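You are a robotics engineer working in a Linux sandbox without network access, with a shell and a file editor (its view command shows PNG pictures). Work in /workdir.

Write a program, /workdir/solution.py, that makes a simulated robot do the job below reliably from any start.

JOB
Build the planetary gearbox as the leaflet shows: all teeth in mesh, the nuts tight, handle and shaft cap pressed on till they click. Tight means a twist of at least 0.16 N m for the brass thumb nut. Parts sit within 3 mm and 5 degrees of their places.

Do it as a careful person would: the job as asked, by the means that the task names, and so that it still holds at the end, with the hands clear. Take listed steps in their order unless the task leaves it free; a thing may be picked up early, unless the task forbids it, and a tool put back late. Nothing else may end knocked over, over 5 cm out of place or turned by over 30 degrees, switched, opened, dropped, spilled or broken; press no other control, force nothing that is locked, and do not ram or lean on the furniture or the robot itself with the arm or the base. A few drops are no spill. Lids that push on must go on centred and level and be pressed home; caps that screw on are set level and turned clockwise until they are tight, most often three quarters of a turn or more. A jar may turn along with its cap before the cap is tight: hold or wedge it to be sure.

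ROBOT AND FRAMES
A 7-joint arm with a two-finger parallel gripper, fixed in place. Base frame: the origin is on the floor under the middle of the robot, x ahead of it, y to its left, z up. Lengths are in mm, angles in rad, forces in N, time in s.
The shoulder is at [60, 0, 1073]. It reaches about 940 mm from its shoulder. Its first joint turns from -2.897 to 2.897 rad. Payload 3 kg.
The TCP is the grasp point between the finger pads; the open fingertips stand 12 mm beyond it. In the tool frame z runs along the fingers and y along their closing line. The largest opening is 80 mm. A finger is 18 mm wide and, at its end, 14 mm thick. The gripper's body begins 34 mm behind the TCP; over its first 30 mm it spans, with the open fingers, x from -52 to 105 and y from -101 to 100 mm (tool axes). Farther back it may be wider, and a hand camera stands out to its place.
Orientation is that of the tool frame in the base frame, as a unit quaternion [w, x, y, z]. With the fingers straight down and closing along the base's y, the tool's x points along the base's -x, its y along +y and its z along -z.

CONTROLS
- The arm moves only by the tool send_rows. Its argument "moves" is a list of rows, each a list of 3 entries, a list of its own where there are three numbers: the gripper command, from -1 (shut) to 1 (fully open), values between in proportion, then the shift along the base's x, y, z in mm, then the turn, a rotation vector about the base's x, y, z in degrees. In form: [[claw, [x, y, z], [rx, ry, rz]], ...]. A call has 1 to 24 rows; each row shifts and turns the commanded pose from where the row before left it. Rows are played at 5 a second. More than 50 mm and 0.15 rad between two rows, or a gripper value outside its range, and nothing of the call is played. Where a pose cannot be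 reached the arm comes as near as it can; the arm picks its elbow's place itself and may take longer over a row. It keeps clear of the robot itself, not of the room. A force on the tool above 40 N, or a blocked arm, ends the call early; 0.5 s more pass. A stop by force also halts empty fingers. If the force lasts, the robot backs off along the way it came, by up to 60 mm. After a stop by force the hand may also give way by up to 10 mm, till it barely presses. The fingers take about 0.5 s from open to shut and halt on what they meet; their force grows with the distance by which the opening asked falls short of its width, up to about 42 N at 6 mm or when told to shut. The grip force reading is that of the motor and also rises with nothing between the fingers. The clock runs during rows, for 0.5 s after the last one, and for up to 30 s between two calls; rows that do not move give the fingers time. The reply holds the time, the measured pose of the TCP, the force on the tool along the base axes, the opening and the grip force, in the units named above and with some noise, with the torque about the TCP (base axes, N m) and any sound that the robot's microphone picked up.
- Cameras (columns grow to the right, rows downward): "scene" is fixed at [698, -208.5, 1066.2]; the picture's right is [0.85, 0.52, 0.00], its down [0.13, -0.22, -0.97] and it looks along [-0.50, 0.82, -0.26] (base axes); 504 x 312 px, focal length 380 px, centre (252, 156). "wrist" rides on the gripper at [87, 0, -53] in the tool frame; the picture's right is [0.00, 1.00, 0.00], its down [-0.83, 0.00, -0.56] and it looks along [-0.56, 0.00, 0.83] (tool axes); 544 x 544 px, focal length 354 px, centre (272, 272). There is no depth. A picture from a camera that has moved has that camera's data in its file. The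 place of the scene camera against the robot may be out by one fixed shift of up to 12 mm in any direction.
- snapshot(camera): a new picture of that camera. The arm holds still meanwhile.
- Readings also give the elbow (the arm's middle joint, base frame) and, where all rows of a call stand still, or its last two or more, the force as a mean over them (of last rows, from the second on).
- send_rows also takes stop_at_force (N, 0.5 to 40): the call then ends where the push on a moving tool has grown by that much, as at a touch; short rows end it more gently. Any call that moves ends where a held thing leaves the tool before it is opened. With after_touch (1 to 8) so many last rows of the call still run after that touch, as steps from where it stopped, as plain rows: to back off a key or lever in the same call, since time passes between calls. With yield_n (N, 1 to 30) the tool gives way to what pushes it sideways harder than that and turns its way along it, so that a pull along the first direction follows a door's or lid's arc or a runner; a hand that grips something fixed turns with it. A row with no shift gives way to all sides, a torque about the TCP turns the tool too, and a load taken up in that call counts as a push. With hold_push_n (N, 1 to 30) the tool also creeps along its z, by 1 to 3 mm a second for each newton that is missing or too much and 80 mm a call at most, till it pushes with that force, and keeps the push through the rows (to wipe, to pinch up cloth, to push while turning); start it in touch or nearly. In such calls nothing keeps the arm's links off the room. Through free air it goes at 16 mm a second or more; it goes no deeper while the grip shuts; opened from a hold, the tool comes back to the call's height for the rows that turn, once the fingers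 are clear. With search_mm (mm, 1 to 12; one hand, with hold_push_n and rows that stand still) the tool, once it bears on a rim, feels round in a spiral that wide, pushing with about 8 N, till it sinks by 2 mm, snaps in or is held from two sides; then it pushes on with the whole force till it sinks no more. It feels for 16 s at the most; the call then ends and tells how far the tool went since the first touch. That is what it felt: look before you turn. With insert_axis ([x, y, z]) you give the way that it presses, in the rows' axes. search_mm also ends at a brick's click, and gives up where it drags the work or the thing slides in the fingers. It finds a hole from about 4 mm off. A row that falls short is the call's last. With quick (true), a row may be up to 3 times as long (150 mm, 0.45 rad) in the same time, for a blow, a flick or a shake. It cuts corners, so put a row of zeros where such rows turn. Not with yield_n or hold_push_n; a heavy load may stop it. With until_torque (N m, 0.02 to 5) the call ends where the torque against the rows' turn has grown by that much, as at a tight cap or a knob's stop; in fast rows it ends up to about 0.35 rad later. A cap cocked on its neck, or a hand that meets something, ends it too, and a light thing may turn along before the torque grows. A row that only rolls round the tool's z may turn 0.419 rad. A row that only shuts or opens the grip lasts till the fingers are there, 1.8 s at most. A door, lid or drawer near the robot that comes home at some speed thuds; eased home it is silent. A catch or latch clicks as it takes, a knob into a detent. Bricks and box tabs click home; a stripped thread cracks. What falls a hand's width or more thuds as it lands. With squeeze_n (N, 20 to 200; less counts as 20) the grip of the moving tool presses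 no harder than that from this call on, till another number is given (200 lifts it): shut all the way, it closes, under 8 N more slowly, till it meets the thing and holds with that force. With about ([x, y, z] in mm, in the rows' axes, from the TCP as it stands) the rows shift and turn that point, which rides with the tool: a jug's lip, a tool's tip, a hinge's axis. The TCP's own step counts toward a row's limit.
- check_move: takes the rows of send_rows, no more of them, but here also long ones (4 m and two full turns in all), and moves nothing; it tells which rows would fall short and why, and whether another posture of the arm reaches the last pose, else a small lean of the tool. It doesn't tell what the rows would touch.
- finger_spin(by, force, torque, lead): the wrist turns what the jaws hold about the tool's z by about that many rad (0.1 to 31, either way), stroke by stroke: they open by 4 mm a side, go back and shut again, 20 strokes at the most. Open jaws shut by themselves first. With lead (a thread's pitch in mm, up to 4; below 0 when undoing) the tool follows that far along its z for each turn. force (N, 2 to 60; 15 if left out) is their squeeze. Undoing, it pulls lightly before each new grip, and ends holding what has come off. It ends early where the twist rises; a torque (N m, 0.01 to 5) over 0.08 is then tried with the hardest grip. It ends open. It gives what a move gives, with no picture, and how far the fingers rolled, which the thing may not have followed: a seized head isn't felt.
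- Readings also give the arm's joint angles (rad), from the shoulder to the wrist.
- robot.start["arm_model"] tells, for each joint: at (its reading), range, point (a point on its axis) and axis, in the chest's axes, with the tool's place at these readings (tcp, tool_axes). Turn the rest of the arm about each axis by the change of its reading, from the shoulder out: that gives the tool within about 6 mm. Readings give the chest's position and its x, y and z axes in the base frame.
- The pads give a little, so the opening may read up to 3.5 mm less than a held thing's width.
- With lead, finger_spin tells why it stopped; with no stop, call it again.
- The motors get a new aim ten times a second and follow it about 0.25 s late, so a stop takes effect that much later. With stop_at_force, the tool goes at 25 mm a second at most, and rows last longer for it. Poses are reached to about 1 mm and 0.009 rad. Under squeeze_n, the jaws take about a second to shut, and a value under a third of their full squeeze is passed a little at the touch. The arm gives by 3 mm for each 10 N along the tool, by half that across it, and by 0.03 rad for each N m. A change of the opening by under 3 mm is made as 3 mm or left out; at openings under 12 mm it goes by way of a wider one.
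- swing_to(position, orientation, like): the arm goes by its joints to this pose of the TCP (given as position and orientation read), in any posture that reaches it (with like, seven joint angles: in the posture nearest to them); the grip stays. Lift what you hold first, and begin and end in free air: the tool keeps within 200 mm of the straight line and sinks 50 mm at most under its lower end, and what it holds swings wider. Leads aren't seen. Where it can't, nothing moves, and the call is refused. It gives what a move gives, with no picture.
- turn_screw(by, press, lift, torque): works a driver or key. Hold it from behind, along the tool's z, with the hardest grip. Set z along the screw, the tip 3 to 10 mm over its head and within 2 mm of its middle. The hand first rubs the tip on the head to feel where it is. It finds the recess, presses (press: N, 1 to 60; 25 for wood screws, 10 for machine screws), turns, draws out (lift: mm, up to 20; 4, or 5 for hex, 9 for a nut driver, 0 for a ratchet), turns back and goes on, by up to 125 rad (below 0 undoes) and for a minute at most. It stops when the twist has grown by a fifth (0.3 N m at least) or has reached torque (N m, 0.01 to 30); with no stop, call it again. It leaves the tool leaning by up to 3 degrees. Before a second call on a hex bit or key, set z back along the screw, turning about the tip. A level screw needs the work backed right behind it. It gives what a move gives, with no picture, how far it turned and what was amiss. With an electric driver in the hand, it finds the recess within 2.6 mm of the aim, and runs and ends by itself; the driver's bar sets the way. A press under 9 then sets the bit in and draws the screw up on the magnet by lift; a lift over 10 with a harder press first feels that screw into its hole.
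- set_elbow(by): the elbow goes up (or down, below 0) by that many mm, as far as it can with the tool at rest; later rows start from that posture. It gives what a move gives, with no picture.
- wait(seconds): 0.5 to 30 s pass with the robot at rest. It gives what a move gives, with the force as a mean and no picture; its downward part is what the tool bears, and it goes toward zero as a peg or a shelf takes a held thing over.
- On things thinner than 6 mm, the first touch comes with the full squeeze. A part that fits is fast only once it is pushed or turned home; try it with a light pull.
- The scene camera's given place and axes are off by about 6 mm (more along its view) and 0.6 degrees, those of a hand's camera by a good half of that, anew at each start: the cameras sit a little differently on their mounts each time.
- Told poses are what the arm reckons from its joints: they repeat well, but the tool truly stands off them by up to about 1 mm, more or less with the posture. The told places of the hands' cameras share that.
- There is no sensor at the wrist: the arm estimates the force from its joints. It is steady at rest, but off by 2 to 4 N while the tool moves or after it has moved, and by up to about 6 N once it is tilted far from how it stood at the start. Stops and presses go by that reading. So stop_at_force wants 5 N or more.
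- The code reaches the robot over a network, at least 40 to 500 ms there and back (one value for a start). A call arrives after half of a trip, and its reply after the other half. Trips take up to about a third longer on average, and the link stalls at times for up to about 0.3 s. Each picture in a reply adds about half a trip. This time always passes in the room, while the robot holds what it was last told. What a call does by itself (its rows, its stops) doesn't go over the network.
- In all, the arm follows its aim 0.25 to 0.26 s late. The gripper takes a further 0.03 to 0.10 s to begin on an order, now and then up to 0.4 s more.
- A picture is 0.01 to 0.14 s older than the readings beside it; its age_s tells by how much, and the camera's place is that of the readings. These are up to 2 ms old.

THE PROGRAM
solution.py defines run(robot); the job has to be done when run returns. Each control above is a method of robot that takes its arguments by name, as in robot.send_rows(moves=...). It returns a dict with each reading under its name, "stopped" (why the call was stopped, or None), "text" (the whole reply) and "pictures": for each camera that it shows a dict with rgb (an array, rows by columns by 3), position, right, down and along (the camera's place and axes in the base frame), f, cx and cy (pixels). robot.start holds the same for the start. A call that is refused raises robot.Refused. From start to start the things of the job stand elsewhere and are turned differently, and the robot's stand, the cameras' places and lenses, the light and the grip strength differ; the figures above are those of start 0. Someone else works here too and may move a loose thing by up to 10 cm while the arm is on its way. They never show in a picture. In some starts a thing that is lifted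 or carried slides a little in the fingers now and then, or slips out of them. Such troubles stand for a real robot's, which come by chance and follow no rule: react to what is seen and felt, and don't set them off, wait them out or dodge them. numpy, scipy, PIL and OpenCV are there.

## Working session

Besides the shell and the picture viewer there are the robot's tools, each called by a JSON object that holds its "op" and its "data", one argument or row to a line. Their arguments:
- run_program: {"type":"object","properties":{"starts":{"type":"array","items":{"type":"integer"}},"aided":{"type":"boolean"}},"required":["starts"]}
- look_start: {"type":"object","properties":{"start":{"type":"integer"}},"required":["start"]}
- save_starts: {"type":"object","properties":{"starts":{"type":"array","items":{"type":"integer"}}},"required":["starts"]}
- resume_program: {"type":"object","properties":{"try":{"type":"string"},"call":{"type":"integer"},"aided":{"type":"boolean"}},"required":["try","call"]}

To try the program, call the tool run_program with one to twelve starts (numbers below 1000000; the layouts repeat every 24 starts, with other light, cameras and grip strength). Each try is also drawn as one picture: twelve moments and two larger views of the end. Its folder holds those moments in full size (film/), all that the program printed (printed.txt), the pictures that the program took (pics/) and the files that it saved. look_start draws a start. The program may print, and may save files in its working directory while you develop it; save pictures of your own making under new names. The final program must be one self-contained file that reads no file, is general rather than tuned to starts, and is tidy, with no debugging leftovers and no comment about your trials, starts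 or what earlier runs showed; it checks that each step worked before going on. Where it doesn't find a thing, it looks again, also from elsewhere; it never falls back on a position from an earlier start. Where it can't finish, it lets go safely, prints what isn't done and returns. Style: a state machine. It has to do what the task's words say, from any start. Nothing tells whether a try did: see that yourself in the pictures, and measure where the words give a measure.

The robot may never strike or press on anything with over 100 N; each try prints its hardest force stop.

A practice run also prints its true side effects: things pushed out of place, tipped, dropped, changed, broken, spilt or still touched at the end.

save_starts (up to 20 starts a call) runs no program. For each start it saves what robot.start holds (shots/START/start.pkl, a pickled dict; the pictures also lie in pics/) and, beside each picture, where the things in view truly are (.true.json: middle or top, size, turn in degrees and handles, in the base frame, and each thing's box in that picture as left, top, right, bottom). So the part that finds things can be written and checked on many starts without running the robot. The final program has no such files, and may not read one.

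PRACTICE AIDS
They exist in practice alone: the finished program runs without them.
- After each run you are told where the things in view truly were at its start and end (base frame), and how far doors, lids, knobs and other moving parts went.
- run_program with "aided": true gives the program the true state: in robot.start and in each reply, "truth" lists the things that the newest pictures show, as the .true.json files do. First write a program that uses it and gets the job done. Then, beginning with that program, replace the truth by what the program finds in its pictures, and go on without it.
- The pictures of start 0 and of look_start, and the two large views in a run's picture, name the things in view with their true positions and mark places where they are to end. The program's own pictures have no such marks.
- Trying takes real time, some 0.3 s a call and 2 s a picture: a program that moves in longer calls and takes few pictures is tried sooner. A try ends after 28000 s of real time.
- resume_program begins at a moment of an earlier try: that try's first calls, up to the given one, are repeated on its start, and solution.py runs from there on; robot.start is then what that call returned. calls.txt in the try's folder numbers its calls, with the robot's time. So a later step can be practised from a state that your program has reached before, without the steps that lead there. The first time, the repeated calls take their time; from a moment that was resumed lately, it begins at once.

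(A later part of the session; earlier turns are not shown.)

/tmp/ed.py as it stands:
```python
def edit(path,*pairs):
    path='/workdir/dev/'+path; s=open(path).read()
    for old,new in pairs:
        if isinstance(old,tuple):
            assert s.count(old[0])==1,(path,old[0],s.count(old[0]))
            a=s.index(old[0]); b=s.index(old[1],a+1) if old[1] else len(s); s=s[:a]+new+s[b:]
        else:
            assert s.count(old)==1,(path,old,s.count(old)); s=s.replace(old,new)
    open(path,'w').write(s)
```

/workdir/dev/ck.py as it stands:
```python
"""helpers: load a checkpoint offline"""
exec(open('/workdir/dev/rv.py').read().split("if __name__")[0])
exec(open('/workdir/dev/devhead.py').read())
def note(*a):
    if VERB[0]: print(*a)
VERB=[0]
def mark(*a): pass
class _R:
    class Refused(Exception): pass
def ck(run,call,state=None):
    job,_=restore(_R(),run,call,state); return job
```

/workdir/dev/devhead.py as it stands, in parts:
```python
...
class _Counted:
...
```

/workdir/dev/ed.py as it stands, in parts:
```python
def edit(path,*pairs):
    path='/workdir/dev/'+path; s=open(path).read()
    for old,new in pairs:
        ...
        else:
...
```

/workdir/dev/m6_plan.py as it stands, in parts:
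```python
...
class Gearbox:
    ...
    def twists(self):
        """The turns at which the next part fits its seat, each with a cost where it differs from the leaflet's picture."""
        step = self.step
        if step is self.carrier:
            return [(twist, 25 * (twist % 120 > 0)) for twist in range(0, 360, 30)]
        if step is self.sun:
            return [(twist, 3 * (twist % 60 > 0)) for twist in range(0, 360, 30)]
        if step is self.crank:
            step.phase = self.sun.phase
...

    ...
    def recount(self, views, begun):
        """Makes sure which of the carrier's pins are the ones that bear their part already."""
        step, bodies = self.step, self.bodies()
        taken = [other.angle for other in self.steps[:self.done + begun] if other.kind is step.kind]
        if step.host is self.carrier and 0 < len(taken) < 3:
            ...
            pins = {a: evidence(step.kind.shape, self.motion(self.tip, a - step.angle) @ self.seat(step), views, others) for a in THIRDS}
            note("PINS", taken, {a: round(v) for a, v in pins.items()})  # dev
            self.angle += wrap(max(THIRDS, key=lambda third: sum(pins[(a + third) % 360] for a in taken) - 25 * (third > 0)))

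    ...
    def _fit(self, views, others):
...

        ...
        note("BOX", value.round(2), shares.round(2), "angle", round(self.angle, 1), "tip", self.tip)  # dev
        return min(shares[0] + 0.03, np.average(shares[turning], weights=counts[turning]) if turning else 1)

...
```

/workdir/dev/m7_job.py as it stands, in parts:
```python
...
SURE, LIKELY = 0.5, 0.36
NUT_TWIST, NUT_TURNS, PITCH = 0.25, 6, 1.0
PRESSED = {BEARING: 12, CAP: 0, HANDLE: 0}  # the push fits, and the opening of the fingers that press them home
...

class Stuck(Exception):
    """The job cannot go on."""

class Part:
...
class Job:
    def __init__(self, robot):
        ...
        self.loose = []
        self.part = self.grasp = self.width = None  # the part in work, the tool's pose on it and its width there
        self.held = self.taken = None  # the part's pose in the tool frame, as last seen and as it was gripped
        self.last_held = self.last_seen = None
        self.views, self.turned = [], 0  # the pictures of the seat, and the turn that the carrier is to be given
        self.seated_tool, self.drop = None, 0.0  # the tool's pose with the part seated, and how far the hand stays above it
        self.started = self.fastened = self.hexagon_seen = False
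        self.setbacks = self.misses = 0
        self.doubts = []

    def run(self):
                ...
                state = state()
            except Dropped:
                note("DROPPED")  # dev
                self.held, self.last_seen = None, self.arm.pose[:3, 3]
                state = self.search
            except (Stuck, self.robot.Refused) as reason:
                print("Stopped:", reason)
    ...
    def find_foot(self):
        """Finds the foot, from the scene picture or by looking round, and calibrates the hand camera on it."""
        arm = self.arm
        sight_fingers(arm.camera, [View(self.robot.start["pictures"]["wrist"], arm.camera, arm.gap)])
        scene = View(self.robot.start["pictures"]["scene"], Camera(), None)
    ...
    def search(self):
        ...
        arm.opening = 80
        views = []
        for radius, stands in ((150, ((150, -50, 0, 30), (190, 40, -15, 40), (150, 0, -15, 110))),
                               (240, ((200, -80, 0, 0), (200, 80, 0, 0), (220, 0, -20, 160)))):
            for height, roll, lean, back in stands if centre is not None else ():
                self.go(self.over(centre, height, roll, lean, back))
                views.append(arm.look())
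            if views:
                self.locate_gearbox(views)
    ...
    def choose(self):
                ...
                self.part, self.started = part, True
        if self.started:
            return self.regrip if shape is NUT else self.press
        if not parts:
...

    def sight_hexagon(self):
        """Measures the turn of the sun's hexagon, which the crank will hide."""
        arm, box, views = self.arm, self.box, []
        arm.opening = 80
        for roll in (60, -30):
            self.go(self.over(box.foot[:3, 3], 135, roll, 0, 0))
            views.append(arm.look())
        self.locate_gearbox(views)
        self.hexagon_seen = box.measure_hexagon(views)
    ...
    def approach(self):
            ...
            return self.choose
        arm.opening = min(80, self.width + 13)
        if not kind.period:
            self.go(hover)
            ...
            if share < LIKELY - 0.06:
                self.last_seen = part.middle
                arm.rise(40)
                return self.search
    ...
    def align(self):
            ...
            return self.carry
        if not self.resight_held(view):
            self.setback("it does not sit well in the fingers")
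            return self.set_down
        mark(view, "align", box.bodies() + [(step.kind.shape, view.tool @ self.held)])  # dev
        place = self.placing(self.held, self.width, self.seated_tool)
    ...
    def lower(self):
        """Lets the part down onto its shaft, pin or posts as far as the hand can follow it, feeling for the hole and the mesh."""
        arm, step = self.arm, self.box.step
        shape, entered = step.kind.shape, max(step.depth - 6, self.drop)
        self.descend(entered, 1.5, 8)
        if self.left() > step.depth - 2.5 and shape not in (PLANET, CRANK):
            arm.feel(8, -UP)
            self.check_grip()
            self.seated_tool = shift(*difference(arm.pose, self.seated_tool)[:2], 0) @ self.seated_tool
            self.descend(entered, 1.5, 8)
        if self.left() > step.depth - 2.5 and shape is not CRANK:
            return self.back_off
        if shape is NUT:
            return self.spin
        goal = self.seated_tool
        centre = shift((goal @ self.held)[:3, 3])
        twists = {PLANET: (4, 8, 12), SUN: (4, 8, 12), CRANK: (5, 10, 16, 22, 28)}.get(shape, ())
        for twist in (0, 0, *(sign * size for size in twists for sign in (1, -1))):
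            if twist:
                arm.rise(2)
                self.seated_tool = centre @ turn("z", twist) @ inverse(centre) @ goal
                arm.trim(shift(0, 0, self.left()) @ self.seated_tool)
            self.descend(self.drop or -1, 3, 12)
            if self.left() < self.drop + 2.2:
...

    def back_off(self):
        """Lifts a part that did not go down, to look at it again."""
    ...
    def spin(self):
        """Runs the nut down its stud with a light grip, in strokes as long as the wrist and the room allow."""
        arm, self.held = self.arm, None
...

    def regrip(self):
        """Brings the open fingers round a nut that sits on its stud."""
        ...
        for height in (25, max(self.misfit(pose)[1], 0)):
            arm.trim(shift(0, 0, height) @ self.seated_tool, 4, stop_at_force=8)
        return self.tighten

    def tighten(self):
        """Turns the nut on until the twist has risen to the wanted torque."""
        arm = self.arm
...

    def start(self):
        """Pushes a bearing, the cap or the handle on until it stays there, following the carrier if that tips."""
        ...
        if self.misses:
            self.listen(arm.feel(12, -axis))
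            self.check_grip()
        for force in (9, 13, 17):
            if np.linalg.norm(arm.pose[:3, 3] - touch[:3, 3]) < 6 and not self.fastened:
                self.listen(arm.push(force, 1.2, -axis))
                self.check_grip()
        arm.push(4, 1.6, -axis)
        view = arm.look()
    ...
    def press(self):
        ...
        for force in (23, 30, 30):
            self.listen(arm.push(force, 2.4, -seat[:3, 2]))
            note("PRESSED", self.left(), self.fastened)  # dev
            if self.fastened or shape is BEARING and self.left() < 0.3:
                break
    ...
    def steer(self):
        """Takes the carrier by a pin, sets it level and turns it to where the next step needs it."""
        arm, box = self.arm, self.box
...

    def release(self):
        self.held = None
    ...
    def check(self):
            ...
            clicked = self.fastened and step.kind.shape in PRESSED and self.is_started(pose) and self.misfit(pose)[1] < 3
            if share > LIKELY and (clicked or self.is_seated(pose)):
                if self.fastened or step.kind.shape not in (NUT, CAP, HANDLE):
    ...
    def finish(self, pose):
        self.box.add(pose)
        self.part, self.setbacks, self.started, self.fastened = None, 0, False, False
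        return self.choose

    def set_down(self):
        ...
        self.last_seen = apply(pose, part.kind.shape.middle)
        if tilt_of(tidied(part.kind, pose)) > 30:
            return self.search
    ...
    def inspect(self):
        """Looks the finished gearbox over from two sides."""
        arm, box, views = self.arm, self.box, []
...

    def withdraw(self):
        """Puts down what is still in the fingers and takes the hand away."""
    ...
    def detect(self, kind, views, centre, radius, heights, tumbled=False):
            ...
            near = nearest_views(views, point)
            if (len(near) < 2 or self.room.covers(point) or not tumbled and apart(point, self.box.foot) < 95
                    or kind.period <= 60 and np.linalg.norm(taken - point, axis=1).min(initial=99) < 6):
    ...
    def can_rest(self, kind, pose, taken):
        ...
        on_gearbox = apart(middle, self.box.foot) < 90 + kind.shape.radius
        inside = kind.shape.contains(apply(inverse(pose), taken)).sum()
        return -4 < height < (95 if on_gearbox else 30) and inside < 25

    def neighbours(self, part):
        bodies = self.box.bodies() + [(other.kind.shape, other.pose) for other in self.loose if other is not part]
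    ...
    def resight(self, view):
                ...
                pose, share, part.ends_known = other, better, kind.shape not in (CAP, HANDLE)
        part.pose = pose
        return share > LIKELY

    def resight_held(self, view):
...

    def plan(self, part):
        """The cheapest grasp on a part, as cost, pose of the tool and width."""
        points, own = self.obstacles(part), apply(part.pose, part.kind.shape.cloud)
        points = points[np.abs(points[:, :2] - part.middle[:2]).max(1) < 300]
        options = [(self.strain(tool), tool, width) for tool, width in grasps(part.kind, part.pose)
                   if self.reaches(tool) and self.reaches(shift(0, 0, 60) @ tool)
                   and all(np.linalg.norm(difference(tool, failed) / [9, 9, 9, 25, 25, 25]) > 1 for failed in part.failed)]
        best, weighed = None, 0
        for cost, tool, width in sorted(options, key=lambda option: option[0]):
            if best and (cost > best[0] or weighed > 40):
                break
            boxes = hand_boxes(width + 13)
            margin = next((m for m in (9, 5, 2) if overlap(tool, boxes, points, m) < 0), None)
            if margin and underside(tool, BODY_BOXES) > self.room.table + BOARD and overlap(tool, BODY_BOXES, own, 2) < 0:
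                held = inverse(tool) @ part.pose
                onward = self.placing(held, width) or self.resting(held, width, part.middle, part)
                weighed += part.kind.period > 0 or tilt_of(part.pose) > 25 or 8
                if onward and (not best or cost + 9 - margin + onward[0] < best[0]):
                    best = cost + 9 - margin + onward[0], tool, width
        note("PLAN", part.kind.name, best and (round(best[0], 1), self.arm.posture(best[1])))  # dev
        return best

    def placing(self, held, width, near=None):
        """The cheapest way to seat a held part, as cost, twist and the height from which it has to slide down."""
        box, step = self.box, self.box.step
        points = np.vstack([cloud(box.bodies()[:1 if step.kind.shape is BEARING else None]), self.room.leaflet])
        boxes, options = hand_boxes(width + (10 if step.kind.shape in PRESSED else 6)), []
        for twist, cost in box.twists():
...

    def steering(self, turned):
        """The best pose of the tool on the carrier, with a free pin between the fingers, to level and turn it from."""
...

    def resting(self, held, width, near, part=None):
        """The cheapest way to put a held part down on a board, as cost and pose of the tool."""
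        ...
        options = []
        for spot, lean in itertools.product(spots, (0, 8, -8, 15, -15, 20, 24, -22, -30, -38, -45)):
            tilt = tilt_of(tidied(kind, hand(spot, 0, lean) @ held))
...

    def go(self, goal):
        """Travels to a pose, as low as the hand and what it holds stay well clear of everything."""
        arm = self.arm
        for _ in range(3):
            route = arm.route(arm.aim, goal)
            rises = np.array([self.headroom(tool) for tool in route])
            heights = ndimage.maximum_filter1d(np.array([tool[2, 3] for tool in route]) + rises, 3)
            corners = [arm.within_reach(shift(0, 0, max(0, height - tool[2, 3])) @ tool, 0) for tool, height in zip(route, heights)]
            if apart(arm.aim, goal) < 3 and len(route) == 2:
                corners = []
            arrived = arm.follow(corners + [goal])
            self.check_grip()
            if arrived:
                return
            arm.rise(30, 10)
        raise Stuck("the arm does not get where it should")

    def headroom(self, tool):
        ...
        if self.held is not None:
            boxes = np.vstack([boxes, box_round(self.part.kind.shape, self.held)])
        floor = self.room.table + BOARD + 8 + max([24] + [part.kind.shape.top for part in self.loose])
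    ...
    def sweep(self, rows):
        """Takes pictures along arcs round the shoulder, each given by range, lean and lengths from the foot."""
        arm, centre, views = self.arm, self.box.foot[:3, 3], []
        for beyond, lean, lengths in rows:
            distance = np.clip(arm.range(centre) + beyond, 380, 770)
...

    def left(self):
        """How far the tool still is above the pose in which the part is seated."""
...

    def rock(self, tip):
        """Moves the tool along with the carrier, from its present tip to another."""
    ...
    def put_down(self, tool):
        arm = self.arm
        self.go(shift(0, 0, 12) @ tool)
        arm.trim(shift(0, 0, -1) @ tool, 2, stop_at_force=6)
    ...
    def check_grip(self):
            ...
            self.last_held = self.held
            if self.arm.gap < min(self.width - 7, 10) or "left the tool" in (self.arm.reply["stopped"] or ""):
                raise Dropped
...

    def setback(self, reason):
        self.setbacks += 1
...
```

```bash
cd /workdir; cat > /tmp/e2.py <<'E'
exec(open('/workdir/dev/ed.py').read())
edit('m6_plan.py',("return min(shares[0] + 0.03, np","return min(shares[0], np"),
 (("        step, bodies = self.step, self.bodies()\n        taken","            note(\"PINS\""),'''        step = self.step
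        taken = [other.angle for other in self.steps[:self.done + begun] if other.kind is step.kind]
        if step.host is self.carrier and 0 < len(taken) < 3:
            others = [body for body in self.bodies() if body[0] is not step.kind.shape]
            pins = {other.angle: evidence(step.kind.shape, self.seat(other), views, others) for other in self.steps if other.kind is step.kind}
'''))
edit('m7_job.py',
 ("NUT_TWIST, NUT_TURNS, PITCH = 0.25, 6, 1.0","NUT_TWIST, NUT_TURNS, PITCH = 0.19, 6.1, 1.0"),
 ('''class Stuck(Exception):''','''class Slipped(Exception):
    """The fingers have lost their place on the part, but still hold it by something."""


class Stuck(Exception):'''),
 ('''        self.part = self.grasp = self.width = None  # the part in work, the tool's pose on it and its width there
''','''        self.part = self.grasp = self.width = None  # the part in work, the tool's pose on it and its width there
        self.clearance = 13  # how much wider than the part the fingers open
        self.gripped, self.sag = None, 0  # the opening as it was gripped, and how much lower than known it may hang
'''),
 ('''        self.setbacks = self.misses = 0
        self.doubts = []
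''','''        self.setbacks = self.misses = self.blocked = 0
        self.popped, self.redone, self.doubts = False, [], []
'''),
 ('''            except (Stuck, self.robot.Refused) as reason:''','''            except Slipped:
                note("SLIPPED")  # dev
                self.gripped, self.sag = self.arm.gap, 20 + self.part.kind.shape.radius
                state = self.set_down
            except (Stuck, self.robot.Refused) as reason:'''),
 (('''            for height, roll, lean, back in stands if centre is not None else ():''','''            if views:'''),
  '''            if centre is not None:
                views += self.look_from([self.over(centre, *stand) for stand in stands])
'''),
 (('''        if self.started:
            return self.regrip''','''    def sight_hexagon'''),'''        if shape is HANDLE and abs(box.crank_offset()) > 8 and self.setbacks < 6:
            self.turned = -round(box.crank_offset())
            return self.steer
        if self.started:
            return self.regrip if shape is NUT else self.press
        if not parts:
            self.part = self.last_seen = None
            return self.search
        fallen = [part for part in parts if apart(part.pose, box.foot) < 88]
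        if shape in (BEARING, RING) and not fallen:
            self.turned = self.carrier_turn()
            if self.turned or np.linalg.norm(box.tip) > 2:
                return self.steer
        if shape is CRANK and not self.hexagon_seen:
            return self.sight_hexagon
        plans = [(plan, part) for part in fallen or parts for plan in [self.plan(part)] if plan]
        if not plans:
            self.part = (fallen or parts)[0]
            return self.make_way
        (_, self.grasp, self.width, self.clearance), self.part = min(plans, key=lambda item: item[0][0])
        return self.approach if self.part.ends_known else self.tell_ends

    def make_way(self):
        """No grasp is left on the part: turns the carrier off it, tries the failed grasps anew or looks again."""
        part = self.part
        self.turned = self.freeing_turn(part) if part.kind.shape is BEARING and apart(part.pose, self.box.foot) < 88 else 0
        if self.turned:
            return self.steer
        if part.failed:
            part.failed = []
            return self.choose
        self.blocked += 1
        if self.blocked > 2:
            raise Stuck(f"the hand cannot get at the {part.kind.name}")
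        self.last_seen = part.middle
        return self.search

'''),
 ('''        arm, box, views = self.arm, self.box, []
        arm.opening = 80
        for roll in (60, -30):
            self.go(self.over(box.foot[:3, 3], 135, roll, 0, 0))
            views.append(arm.look())
''','''        box, self.arm.opening = self.box, 80
        views = self.look_from([self.over(box.foot[:3, 3], 135, roll, 0, 0) for roll in (60, -30)])
'''),
 ("        arm.opening = min(80, self.width + 13)\n","        arm.opening = min(80, self.width + self.clearance)\n"),
 ('''            self.last_seen = part.middle
            arm.grip(self.width + 13)''','''            self.last_seen = part.middle
            arm.grip(self.width + self.clearance)'''),
 ("        self.misses = 0\n        arm.rise(14, 4)","        self.gripped, self.sag, self.misses = arm.gap, 0, 0\n        arm.rise(14, 4)"),
 ('''        if not self.resight_held(view):
            self.setback("it does not sit well in the fingers")
            return self.set_down
''','''        if not self.resight_held(view):
            raise Slipped
        box.recount(self.views, 0)
'''),
 (('''        arm, step = self.arm, self.box.step
        shape, entered = step.kind.shape, max''','''    def back_off'''),'''        arm, step = self.arm, self.box.step
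        shape, entered = step.kind.shape, max(step.depth - 6, self.drop)
        shifts = [shift(polar(radius, angle)) for radius, pitch in ((0.9, 60), (1.8, 40)) for angle in range(0, 360, pitch)]
        if not self.probe([] if shape in (PLANET, CRANK, NUT) else shifts[:15 if self.misses else 6], entered, step.depth - 2.5, 1.5, 8):
            if shape is NUT:
                arm.feel(8, -UP)
                self.check_grip()
                self.seated_tool = shift(*difference(arm.pose, self.seated_tool)[:2], 0) @ self.seated_tool
                self.descend(entered, 1.5, 8)
            if self.left() > step.depth - 2.5 and shape is not CRANK:
                return self.back_off
        if shape is NUT:
            return self.spin
        centre = shift((self.seated_tool @ self.held)[:3, 3])
        sizes = {PLANET: (4, 8, 12), SUN: (4, 8, 12), CRANK: (5, 10, 16, 22, 28)}.get(shape, ())
        twists = [centre @ turn("z", sign * size) @ inverse(centre) for size in sizes for sign in (1, -1)]
        if self.probe([np.eye(4), *twists], self.drop or -1, self.drop + 2.2, 3, 9 if twists else 12):
            return self.release
        return self.back_off

'''),
 (('''        """Runs the nut down its stud with a light grip''','''    def regrip'''),'''        """Runs the nut down its stud, in strokes as long as the wrist and the room allow."""
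        arm, wanted = self.arm, 360 * (NUT_TURNS if self.held is not None else np.clip(self.left() / PITCH + 0.5, 1.5, NUT_TURNS))
        first, angle, turned, self.held = arm.aim, 0.0, 0.0, None
        back, forth = (self.free_roll(first, self.width + 10, limit) for limit in (-330, 330))
        if forth - back < 70:
            raise Stuck("there is no room to turn the nut")
        while turned < wanted:
            if arm.opening or forth < 60:
                arm.roll(first, angle, back, self.width + 10)
                angle = back
            stroke = min(forth - angle, max(wanted - turned, 30))
            turned += stroke
            first = shift(0, 0, -min(PITCH * stroke / 360, max(self.left(), 0))) @ first
            arm.grip(0)
            arm.roll(first, angle, angle + stroke, 0)
            angle, arm.opening = angle + stroke, self.width + 10
        arm.roll(first, angle, np.clip(angle, back, forth - 60), self.width + 10)
        return self.tighten

'''),
 ('''            arm.trim(shift(0, 0, height) @ self.seated_tool, 4, stop_at_force=8)
        return self.tighten
''','''            arm.trim(shift(0, 0, height) @ self.seated_tool, 4, stop_at_force=8)
        return self.spin
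'''),
 (('''        """Turns the nut on until the twist has risen''','''    def start(self)'''),'''        """Turns the nut on in small steps until the twist has risen, and reads that against the open hand."""
        arm = self.arm
        arm.grip(0)
        twists = [arm.twist()]
        while len(twists) < 24 and twists[-1] - twists[0] < NUT_TWIST + 0.05:
            arm.play([arm.aim @ turn("z", 2.5)])
            twists.append(arm.twist())
        arm.grip(self.width + 10)
        twist = twists[-1] - arm.twist()
        note("TWIST", round(twist, 2), np.array(twists))  # dev
        self.fastened, self.misses = twist > NUT_TWIST, self.misses + 1
        return self.retreat if self.fastened or self.misses > 6 else self.spin

'''),
 ("            self.listen(arm.feel(12, -axis))\n","            arm.feel(12, -axis)\n            self.listen()\n"),
 ("                self.listen(arm.push(force, 1.2, -axis))\n","                arm.push(force, 1.2, -axis)\n                self.listen()\n"),
 ("            self.listen(arm.push(force, 2.4, -seat[:3, 2]))\n","            arm.push(force, 2.4, -seat[:3, 2])\n            self.listen()\n"),
 (('''        """Takes the carrier by a pin, sets it level''','''    def release'''),'''        """Takes the carrier by a pin or the crank by its arm, sets it level and turns it to where the next step needs it."""
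        arm, box, turned = self.arm, self.box, self.turned
        step, width = (box.crank, 16) if box.crank in box.seated else (box.carrier, 7.7)
        self.setback(f"the {step.kind.name} does not stay where it is put")
        arm.opening, hold = width + 10.5, self.steering(step, width + 10.5, turned)
        before = box.seat(step) @ hold
        self.go(shift(0, 0, 28) @ before)
        if not box.measure([arm.look()]) or apart(before, box.seat(step) @ hold) > 12:
            self.refind_gearbox()
            return self.choose
        if all([arm.trim(box.seat(step) @ shift(0, 0, height) @ hold, 6, stop_at_force=8) for height in (13, 0)]):
            if np.linalg.norm(box.tip) > 2:
                arm.grip(0)
                self.rock(0 * UP)
            arm.grip(width + 4.3)
            if turned:
                angles = np.linspace(0, turned + np.copysign(3, turned), 2 + abs(turned) // 6)[1:]
                arm.play([box.motion(box.tip, angle) @ arm.aim for angle in angles])
                box.angle += turned / step.ratio
        arm.grip(width + 10.5)
        arm.rise(40, 10)
        views = [arm.look()]
        box.measure(views)
        box.recount(views, self.started)
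        return self.choose

'''),
 ("            if share > LIKELY and (clicked or self.is_seated(pose)):","            if share > LIKELY - 0.04 and (clicked or self.is_seated(pose)):"),
 ('''        self.part, self.setbacks, self.started, self.fastened = None, 0, False, False
''','''        self.listen()
        self.part, self.started, self.fastened = None, False, False
        self.setbacks = self.misses = self.blocked = 0
'''),
 ("        if tilt_of(tidied(part.kind, pose)) > 30:","        if self.sag or tilt_of(tidied(part.kind, pose)) > 30:"),
 (('''        """Looks the finished gearbox over from two sides."""''','''    def withdraw'''),'''        """Looks the finished gearbox over from two sides, and goes back to a part that has come off or loose."""
        box = self.box
        views = self.look_from([self.over(box.foot[:3, 3], 165, roll, 0, 10) for roll in (-45, 45)])
        self.locate_gearbox(views)
        bodies, amiss = box.bodies(), []
        for k, step in enumerate(box.steps, 1):
            if step.height > 50:
                shape, seat = bodies[k]
                pose, share = fit(shape, seat, views, [1, 1, 1, 1, 1, 2 if step.kind.period else 0.01], bodies[:k] + bodies[k + 1:], 4)
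                error = difference(pose, seat)
                note("INSPECT", step.kind.name, error, share); mark(views[1], "inspect", bodies[::-1])  # dev
                if share < LIKELY or np.linalg.norm(error[:3]) > 2.5 or tilt_of(pose) > 5 or shape is CAP and self.popped:
                    amiss.append(step)
        for step in amiss:
            if step.kind.shape in SNUG and step not in self.redone:
                box.reopen(step)
                self.redone.append(step)
                self.started, self.popped = True, self.popped and step.kind.shape is not CAP
                return self.choose
        self.doubts += [f"the {step.kind.name} is not seen in its place at the end" for step in amiss]
        return self.withdraw

'''),
 ('''        views = []
        for roll in (-40, 40):
            self.go(self.over(self.box.foot[:3, 3], 200, roll, -10, 40))
            views.append(self.arm.look())
        self.locate_gearbox(views)
''','''        self.locate_gearbox(self.look_from([self.over(self.box.foot[:3, 3], 200, roll, -10, 40) for roll in (-40, 40)]))
'''),
 ("            if (len(near) < 2 or self.room.covers(point) or not tumbled","            if (len(near) < 2 or self.room.covers(point) or self.arm.range(point) > 930 or not tumbled"),
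 ('''        inside = kind.shape.contains(apply(inverse(pose), taken)).sum()
''','''        inside = kind.shape.contains(apply(inverse(pose), taken)).sum()
        if apart(middle, self.box.foot) < 84 and height < 8:
            return False
'''),
 ("        part.pose = pose\n        return share > LIKELY\n","        part.pose = pose if part.kind.shape is not NUT else oriented(kind, pose, [view], others)\n        return share > LIKELY\n"),
 (('''    def plan(self, part):''','''    def placing'''),'''    def plan(self, part):
        """The cheapest grasp on a part, as cost, pose of the tool, width and clearance. A tight one is the last resort."""
        return (self.cheapest(part, grasps(part.kind, part.pose), 13, (9, 5, 2))
                or self.cheapest(part, edge_grasps(part.kind, part.pose), 7, (2, 0.7)))

    def cheapest(self, part, candidates, clearance, margins):
        points, own = self.obstacles(part), apply(part.pose, part.kind.shape.cloud)
        points = points[np.abs(points[:, :2] - part.middle[:2]).max(1) < 300]
        options = [(self.strain(tool), tool, width) for tool, width in candidates
                   if self.reaches(tool) and self.reaches(shift(0, 0, 60) @ tool) and underside(tool, BODY_BOXES) > self.room.table + 1
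                   and all(np.linalg.norm(difference(tool, failed) / [9, 9, 9, 25, 25, 25]) > 1 for failed in part.failed)]
        best, weighed = None, 0
        for cost, tool, width in sorted(options, key=lambda option: option[0]):
            if best and (cost > best[0] or weighed > 48):
                break
            boxes = hand_boxes(width + clearance)
            if overlap(tool, boxes, points, margins[-1]) < 0 and overlap(tool, BODY_BOXES, np.vstack([own, points + 3 * UP]), 1) < 0:
                cost += 9 - next(margin for margin in margins if overlap(tool, boxes, points, margin) < 0)
                held = inverse(tool) @ part.pose
                onward = self.placing(held, width) or self.resting(held, width, part.middle, part)
                weighed += 1 if part.kind.period or tilt_of(part.pose) > 25 or not onward or onward[0] > 80 else 8
                if onward and (not best or cost + onward[0] < best[0]):
                    best = cost + onward[0], tool, width, clearance
        note("PLAN", part.kind.name, clearance, best and (round(best[0], 1), self.arm.posture(best[1])))  # dev
        return best

'''),
 ('''        points = np.vstack([cloud(box.bodies()[:1 if''','''        if step.kind.shape is NUT and abs(apply(held, NUT.middle)[0]) > 1.5:
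            return None
        points = np.vstack([cloud(box.bodies()[:1 if'''),
 (('''    def steering(self, turned):''','''    def resting'''),'''    def steering(self, step, opening, turned):
        """The best pose of the tool on the carrier or the crank to turn it from, with a free pin or the arm between the fingers."""
        box, options = self.box, []
        fixed = [body for body in box.bodies() if body[0] in (FOOT, NUT, CAP)]
        points = np.vstack([cloud(fixed + [(part.kind.shape, part.pose) for part in self.loose]), self.room.leaflet])
        motions = [np.eye(4)] + [box.motion(0 * UP, angle) for angle in np.linspace(0, turned, 7)]
        if step is box.crank:
            ways = itertools.product([0], [(26, 0, 1.5)], (0, 180), (0, 10, -10))
        else:
            ways = itertools.product(THIRDS, [(PIN_RADIUS, 0, 16.5)], (0, 180, 25, -25, 155, 205), (0, 10, -10))
        for angle, point, yaw, lean in ways:
            hold = turn("z", angle) @ hand(point, yaw, lean) @ shift(0, 0, -FINGERTIP)
            tools = [motion @ box.seat(step) @ hold for motion in motions]
            rolls = [self.arm.posture(tool)[3] for tool in tools]
            if all(self.reaches(tool) for tool in tools) and np.abs(np.diff(rolls)).max() < 90:
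                busy = 50 * (box.step.kind.shape is BEARING and angle == box.step.angle and self.started)
                options.append((max(map(self.strain, tools)) + 4 * (yaw % 180 > 0) + 0.2 * abs(lean) + busy, hold, tools))
        for _, hold, tools in sorted(options, key=lambda option: option[0]):
            if all(overlap(tool, hand_boxes(opening), points, 3) < 0 for tool in tools):
                return hold
        raise Stuck(f"the hand cannot get at the {step.kind.name}")

'''),
 ("(0, 8, -8, 15, -15, 20, 24, -22, -30, -38, -45)","(0, 8, -8, 15, -15, 20, 24, 28, -22, -30, -38, -45, -50)"),
 (('''    def go(self, goal):''','''        arm = self.arm
        for _ in range(3):'''),'''    def go(self, goal):
        if not self.travel(goal):
            raise Stuck("the arm does not get where it should")

    def look_from(self, stands):
        """Takes a picture from each of those poses that the arm gets to."""
        return [self.arm.look() for stand in stands if self.travel(stand)]

    def travel(self, goal):
        """Travels to a pose, as low as the hand and what it holds stay well clear of everything. Tells whether it got there."""
'''),
 ('''            if arrived:
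                return
            arm.rise(30, 10)
        raise Stuck("the arm does not get where it should")
''','''            if arrived:
                return True
            arm.rise(30, 10)
        return False
'''),
 ("            boxes = np.vstack([boxes, box_round(self.part.kind.shape, self.held)])","            boxes = np.vstack([boxes, box_round(self.part.kind.shape, shift(0, 0, self.sag) @ self.held)])"),
 (('''        arm, centre, views = self.arm, self.box.foot[:3, 3], []
        for beyond''','''    def left'''),'''        arm, centre, stands = self.arm, self.box.foot[:3, 3], []
        for beyond, lean, lengths in rows:
            distance = np.clip(arm.range(centre) + beyond, 380, 770)
            bearings = arm.bearing(centre) + np.degrees(np.array(lengths) / distance)
            stands += [arm.within_reach(hand(arm.around(distance, a, TABLE + 220), a, lean)) for a in bearings]
        return self.look_from(stands)

'''),
 ('''    def rock(self, tip):''','''    def probe(self, moves, height, enough, stride, force):
        """Descends to a height as aimed, and then under each of the moves, until the tool is low enough. Tells whether it is."""
        goal = self.seated_tool
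        self.descend(height, stride, force)
        for move in moves:
            if self.left() >= enough:
                self.arm.rise(2)
                self.seated_tool = move @ goal
                self.arm.trim(shift(0, 0, self.left() + 1) @ self.seated_tool)
                self.descend(height, stride, force)
        return self.left() < enough

    def rock(self, tip):'''),
 ("        self.go(shift(0, 0, 12) @ tool)","        self.go(shift(0, 0, 12 + self.sag) @ tool)"),
 (('''            if self.arm.gap < min(self.width - 7, 10)''','''    def setback'''),'''            if self.arm.gap < 3 or "left the tool" in (self.arm.reply["stopped"] or ""):
                raise Dropped
            if abs(self.arm.gap - self.gripped) > 4:
                raise Slipped

    def listen(self):
        """Notes what has been heard: the cap and the handle snap as they take, and the cap pops if it comes off."""
        sounds, self.arm.sounds = self.arm.sounds, ""
        self.fastened |= self.box.step.kind.shape in (CAP, HANDLE) and ("snap" in sounds or "click" in sounds)
        self.popped |= "pop" in sounds

'''),
 ("        except Dropped:\n            self.held = None\n        arm.rise(max(0, TABLE","        except (Dropped, Slipped):\n            arm.grip(80)\n        arm.rise(max(0, TABLE"),
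)
edit('m7_job.py',("        part.pose = pose if part.kind.shape is not NUT else oriented(kind, pose, [view], others)","        part.pose = oriented(kind, pose, [view], others)"))
E
python /tmp/e2.py && python dev/build.py && python -m pyflakes solution.py 2>&1 | head
```

```text
2382 lines
python3.13: No module named pyflakes
```

```bash
cd /workdir; python - <<'E'
exec(open('/workdir/dev/ed.py').read())
edit('m7_job.py',("            arm.grip(0)\n            arm.roll(first, angle, angle + stroke, 0)\n","            arm.roll(first, angle, angle + stroke, 0)\n"))
E
python - <<'E'
import json,glob
f=sorted(glob.glob('/workdir/shots/0/pics/*scene*.true.json'))[0]
d=json.load(open(f)); d=d if isinstance(d,list) else d.get('things',d)
for t in d[:30]: print({k:v for k,v in t.items() if k in('name','centre','tilt','yaw')})
E
cat > dev/x9.py <<'E'
import os as _os, time as _time, random as _random
NAMES=dict(collar='collar',carrier='carrier',bearing='ball bearing',ring='ring gear',planet='planet gear',sun='sun gear',sleeve='sleeve',bridge='bridge',nut='nut',crank='crank',cap='cap',handle='handle')
def truth(job,tag):
    name=job.box.step.kind.name; out=[]
    for cam in ('scene',):
        for t in job.robot.snapshot(camera=cam).get("truth") or []:
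            if name in t['name'] and 'stand' not in t['name'] and not(name=='crank' and 'handle' in t['name']): out.append((t.get('centre'),t.get('tilt')))
    note("TRUTH",tag,name,out)
class Drops(Job):
    """pick, drop on the way, recover until it is held in a way that fits, put back"""
    todo=None
    def run(self):
        self.rng=_random.Random(int(_os.getcwd().split('start')[-1]))
        return Job.run(self)
    def choose(self):
        b=self.box
        if self.todo is None:
            self.all={s.kind.name:s for s in b.steps[::-1]}
            self.todo=list(TODO); self.rng.shuffle(self.todo); return self.next_one
        b.crank.phase=-240; self.hexagon_seen=True; self.carrier_turn=lambda:0; self.freeing_turn=lambda p:0
        return Job.choose(self)
    def next_one(self):
        note("REAL",_time.time(),_time.process_time())
        while self.todo and not any(p.kind.name==self.todo[-1] for p in self.loose): self.todo.pop()
        if not self.todo: self.todo=False; return self.withdraw
        self.box.steps=[self.all[self.todo.pop()]]; self.dropped=False
        self.setbacks=self.blocked=self.misses=0; self.started=False; self.part=None
        return self.choose
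    def carry(self):
        arm=self.arm; step=self.box.step
        if self.dropped or not self.placing(self.held,self.width):
            place=self.placing(self.held,self.width)
            if not place: return self.set_down
            truth(self,"recovered"); note("RESULT ok",step.kind.name,"setbacks",self.setbacks)
            self.set_down(); return self.next_one
        self.dropped=True
        place=self.placing(self.held,self.width)
        goal=shift(0,0,94-step.height)@self.box.seat(step,place[1])@inverse(self.held)
        if self.rng.random()<0.55 and step.kind.period<=60: goal=goal@turn('y',self.rng.choice((-25,40)))
        follow=arm.follow; plan=[]
        arm.follow=lambda c:plan.extend(c) or True
        self.travel(goal); del arm.follow
        poses=[]; play=arm.play; arm.play=lambda p:poses.extend(p); arm.follow(plan); del arm.play
        ok=[k for k,p in enumerate(poses) if apart(p,self.box.foot)>self.rng.choice((70,100,100,120)) and k>=2] or [2]
        k=self.rng.choice(ok[len(ok)//3:]); poses=poses[:k+2][:24]
        steps=[difference(p,q) for q,p in zip([arm.aim]+poses,poses)]
        arm.call("send_rows",moves=[[-1 if i<k else 0.3,s[:3].tolist(),s[3:].tolist()] for i,s in enumerate(steps)]); arm.opening=52
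        arm.call("wait",seconds=2); note("TESTDROP",step.kind.name,"from foot",round(apart(arm.pose,self.box.foot))); truth(self,"dropped")
        raise Dropped
    def withdraw(self):
        if self.todo is False or self.todo is None: return Job.withdraw(self)
        truth(self,"stuck"); note("RESULT STUCK",self.box.step.kind.name); Job.withdraw(self); self.held=None
        if self.part in self.loose: self.lost=self.part; self.part.kind=type('K',(),dict(name='lost',shape=self.part.kind.shape))()
        return self.next_one
TODO=['nut']*4+['planet']*3+['sleeve']*2+['bearing']*2+['sun','cap','cap','handle','collar','carrier','crank','ring','bridge']
class Timed(Job):
    def choose(self):
        note("REAL",_time.time(),_time.process_time()); return Job.choose(self)
def run(robot):
    (Drops if int(_os.getcwd().split('start')[-1])>=24 else Timed)(_Counted(robot)).run()
E
python dev/build.py dev/x9.py
cat > /tmp/a.py <<'E'
exec(open('/workdir/dev/ck.py').read())
import time
VERB[0]=1
job=ck('023_start2',50,'choose'); p=job.loose[-1]; print(p.kind.name)
vs=[load('023_start2',n,job.arm.camera) for n in (19,20,21)]
for q in (p.pose,p.pose@shift(0,0,15.6)@turn('x',180)): print(evidence(NUT,q,vs))
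v2=load('023_start2',22,job.arm.camera); u=shift(491.8,14.1,748.5)
for q in (u,u@shift(0,0,15.6)@turn('x',180)): print(evidence(NUT,q,[v2]))
t=time.time(); job.plan(p); print(time.time()-t)
p.pose=oriented(p.kind,p.pose,vs,[]); print(tilt_of(p.pose))
t=time.time(); job.plan(p); print(time.time()-t)
p.pose=shift(491.8,64.1,748+12.8)@turn('x',180);t=time.time(); job.plan(p); print(time.time()-t)
job=ck('022_start6',618,'choose'); print(job.box.crank_offset()); print(job.steering(job.box.crank,26.5,30))
job=ck('022_start6',126,'check'); v=load('022_start6',36,job.arm.camera); job.sight_on_seat([v])
for run,call,n in (('022_start0',160,None),('022_start4',154,None)):
    L=open(f'/workdir/runs/{run}/log.txt').read().split('=====')
    for seg in L:
        w=seg.split()
        if w and w[0]=='check' and w[1]=='bearing' and 150<int(w[4])<165:
            n=int(seg.split('VIEW ')[1].split()[0]); job=ck(run,int(w[4]),'check'); v=load(run,n,job.arm.camera); job.sight_on_seat([v]); job.box.recount([v],1)
E
python /tmp/a.py
```

```text
{'name': 'gearbox foot', 'centre': [340.0, 583.0, 783.0], 'yaw': -47.0, 'tilt': 0}
{'name': 'thrust collar', 'centre': [166.0, 706.0, 752.0], 'yaw': 135.0, 'tilt': 0}
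{'name': 'planet carrier', 'centre': [249.0, 755.0, 760.0], 'yaw': -18.0, 'tilt': 0}
{'name': 'ring gear', 'centre': [111.0, 844.0, 755.0], 'yaw': -43.0, 'tilt': 0}
{'name': 'planet gear', 'centre': [-84.0, 781.0, 756.0], 'yaw': -99.0, 'tilt': 14}
{'name': 'planet gear', 'centre': [23.0, 661.0, 760.0], 'yaw': 8.0, 'tilt': 0}
{'name': 'planet bearing', 'centre': [76.0, 709.0, 755.0], 'yaw': -43.0, 'tilt': 0}
{'name': 'planet gear', 'centre': [74.0, 593.0, 760.0], 'yaw': 55.0, 'tilt': 0}
{'name': 'sun gear', 'centre': [497.0, 483.0, 773.0], 'yaw': -101.0, 'tilt': 0}
{'name': 'gearbox bridge', 'centre': [581.0, 397.0, 758.0], 'yaw': -45.0, 'tilt': 0}
{'name': 'spacer sleeve', 'centre': [374.0, 324.0, 755.0], 'yaw': -79.0, 'tilt': 0}
{'name': 'spacer sleeve', 'centre': [382.0, 375.0, 755.0], 'yaw': 143.0, 'tilt': 0}
{'name': 'spacer sleeve', 'centre': [473.0, 374.0, 755.0], 'yaw': -48.0, 'tilt': 0}
{'name': 'gearbox crank', 'centre': [509.0, 287.0, 760.0], 'yaw': -45.0, 'tilt': 0}
{'name': 'brass thumb nut', 'centre': [328.0, 392.0, 754.0], 'yaw': 154.0, 'tilt': 0}
{'name': 'brass thumb nut', 'centre': [467.0, 211.0, 754.0], 'yaw': 121.0, 'tilt': 0}
2442 lines
nut
206.3273021311654
230.24086278687287
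54.235265442986254
36.917532483757824
PLAN nut 13 (np.float64(97.5), array([557.2 ,  15.1 , 754.83, 189.86,   1.39,  -7.74]))
2.48266339302063
179.85713166410432
PLAN nut 13 (np.float64(218.5), array([556.05,  15.11, 757.34, 184.89,   3.75, -43.84]))
3.061504602432251
PLAN nut 13 (np.float64(198.9), array([435.31,   8.35, 764.06,  31.65,  12.07, -19.58]))
19.5451922416687
9.340324559648536
[[-1.   0.   0.  26. ]
 [ 0.   1.   0.   0. ]
 [ 0.   0.  -1.  13.5]
 [ 0.   0.   0.   1. ]]
BOX [-0.35 -0.08 -0.02  0.01 -0.    0.   -0.45  0.    0.02] [0.83 0.   0.65] angle 63.9 tip [0.   0.02 0.  ]
ON SEAT [-0.25 -0.08  1.05 -0.94  0.42  0.  ] 0.7219736154351643
BOX [ 0.07 -0.13 -0.35  0.   -0.   -0.04 -1.04 -0.21  0.27] [0.73 0.06 0.75 0.46] angle 62.1 tip [-0.21  0.27  0.  ]
ON SEAT [-0.36  0.04 -0.35 -0.11 -0.1   0.  ] 0.5954952219616974
PINS [0, 120] {0: 17, 120: 35, 240: -35}
BOX [ 0.05  0.23 -0.42  0.   -0.   -0.02  0.88 -0.31  0.22] [0.72 0.04 0.71 0.43] angle 64.3 tip [-0.31  0.22  0.  ]
ON SEAT [-0.27  0.05 -0.4   1.04 -0.87 -0.  ] 0.5329742727231805
PINS [0, 120] {0: 15, 120: 24, 240: -39}
```

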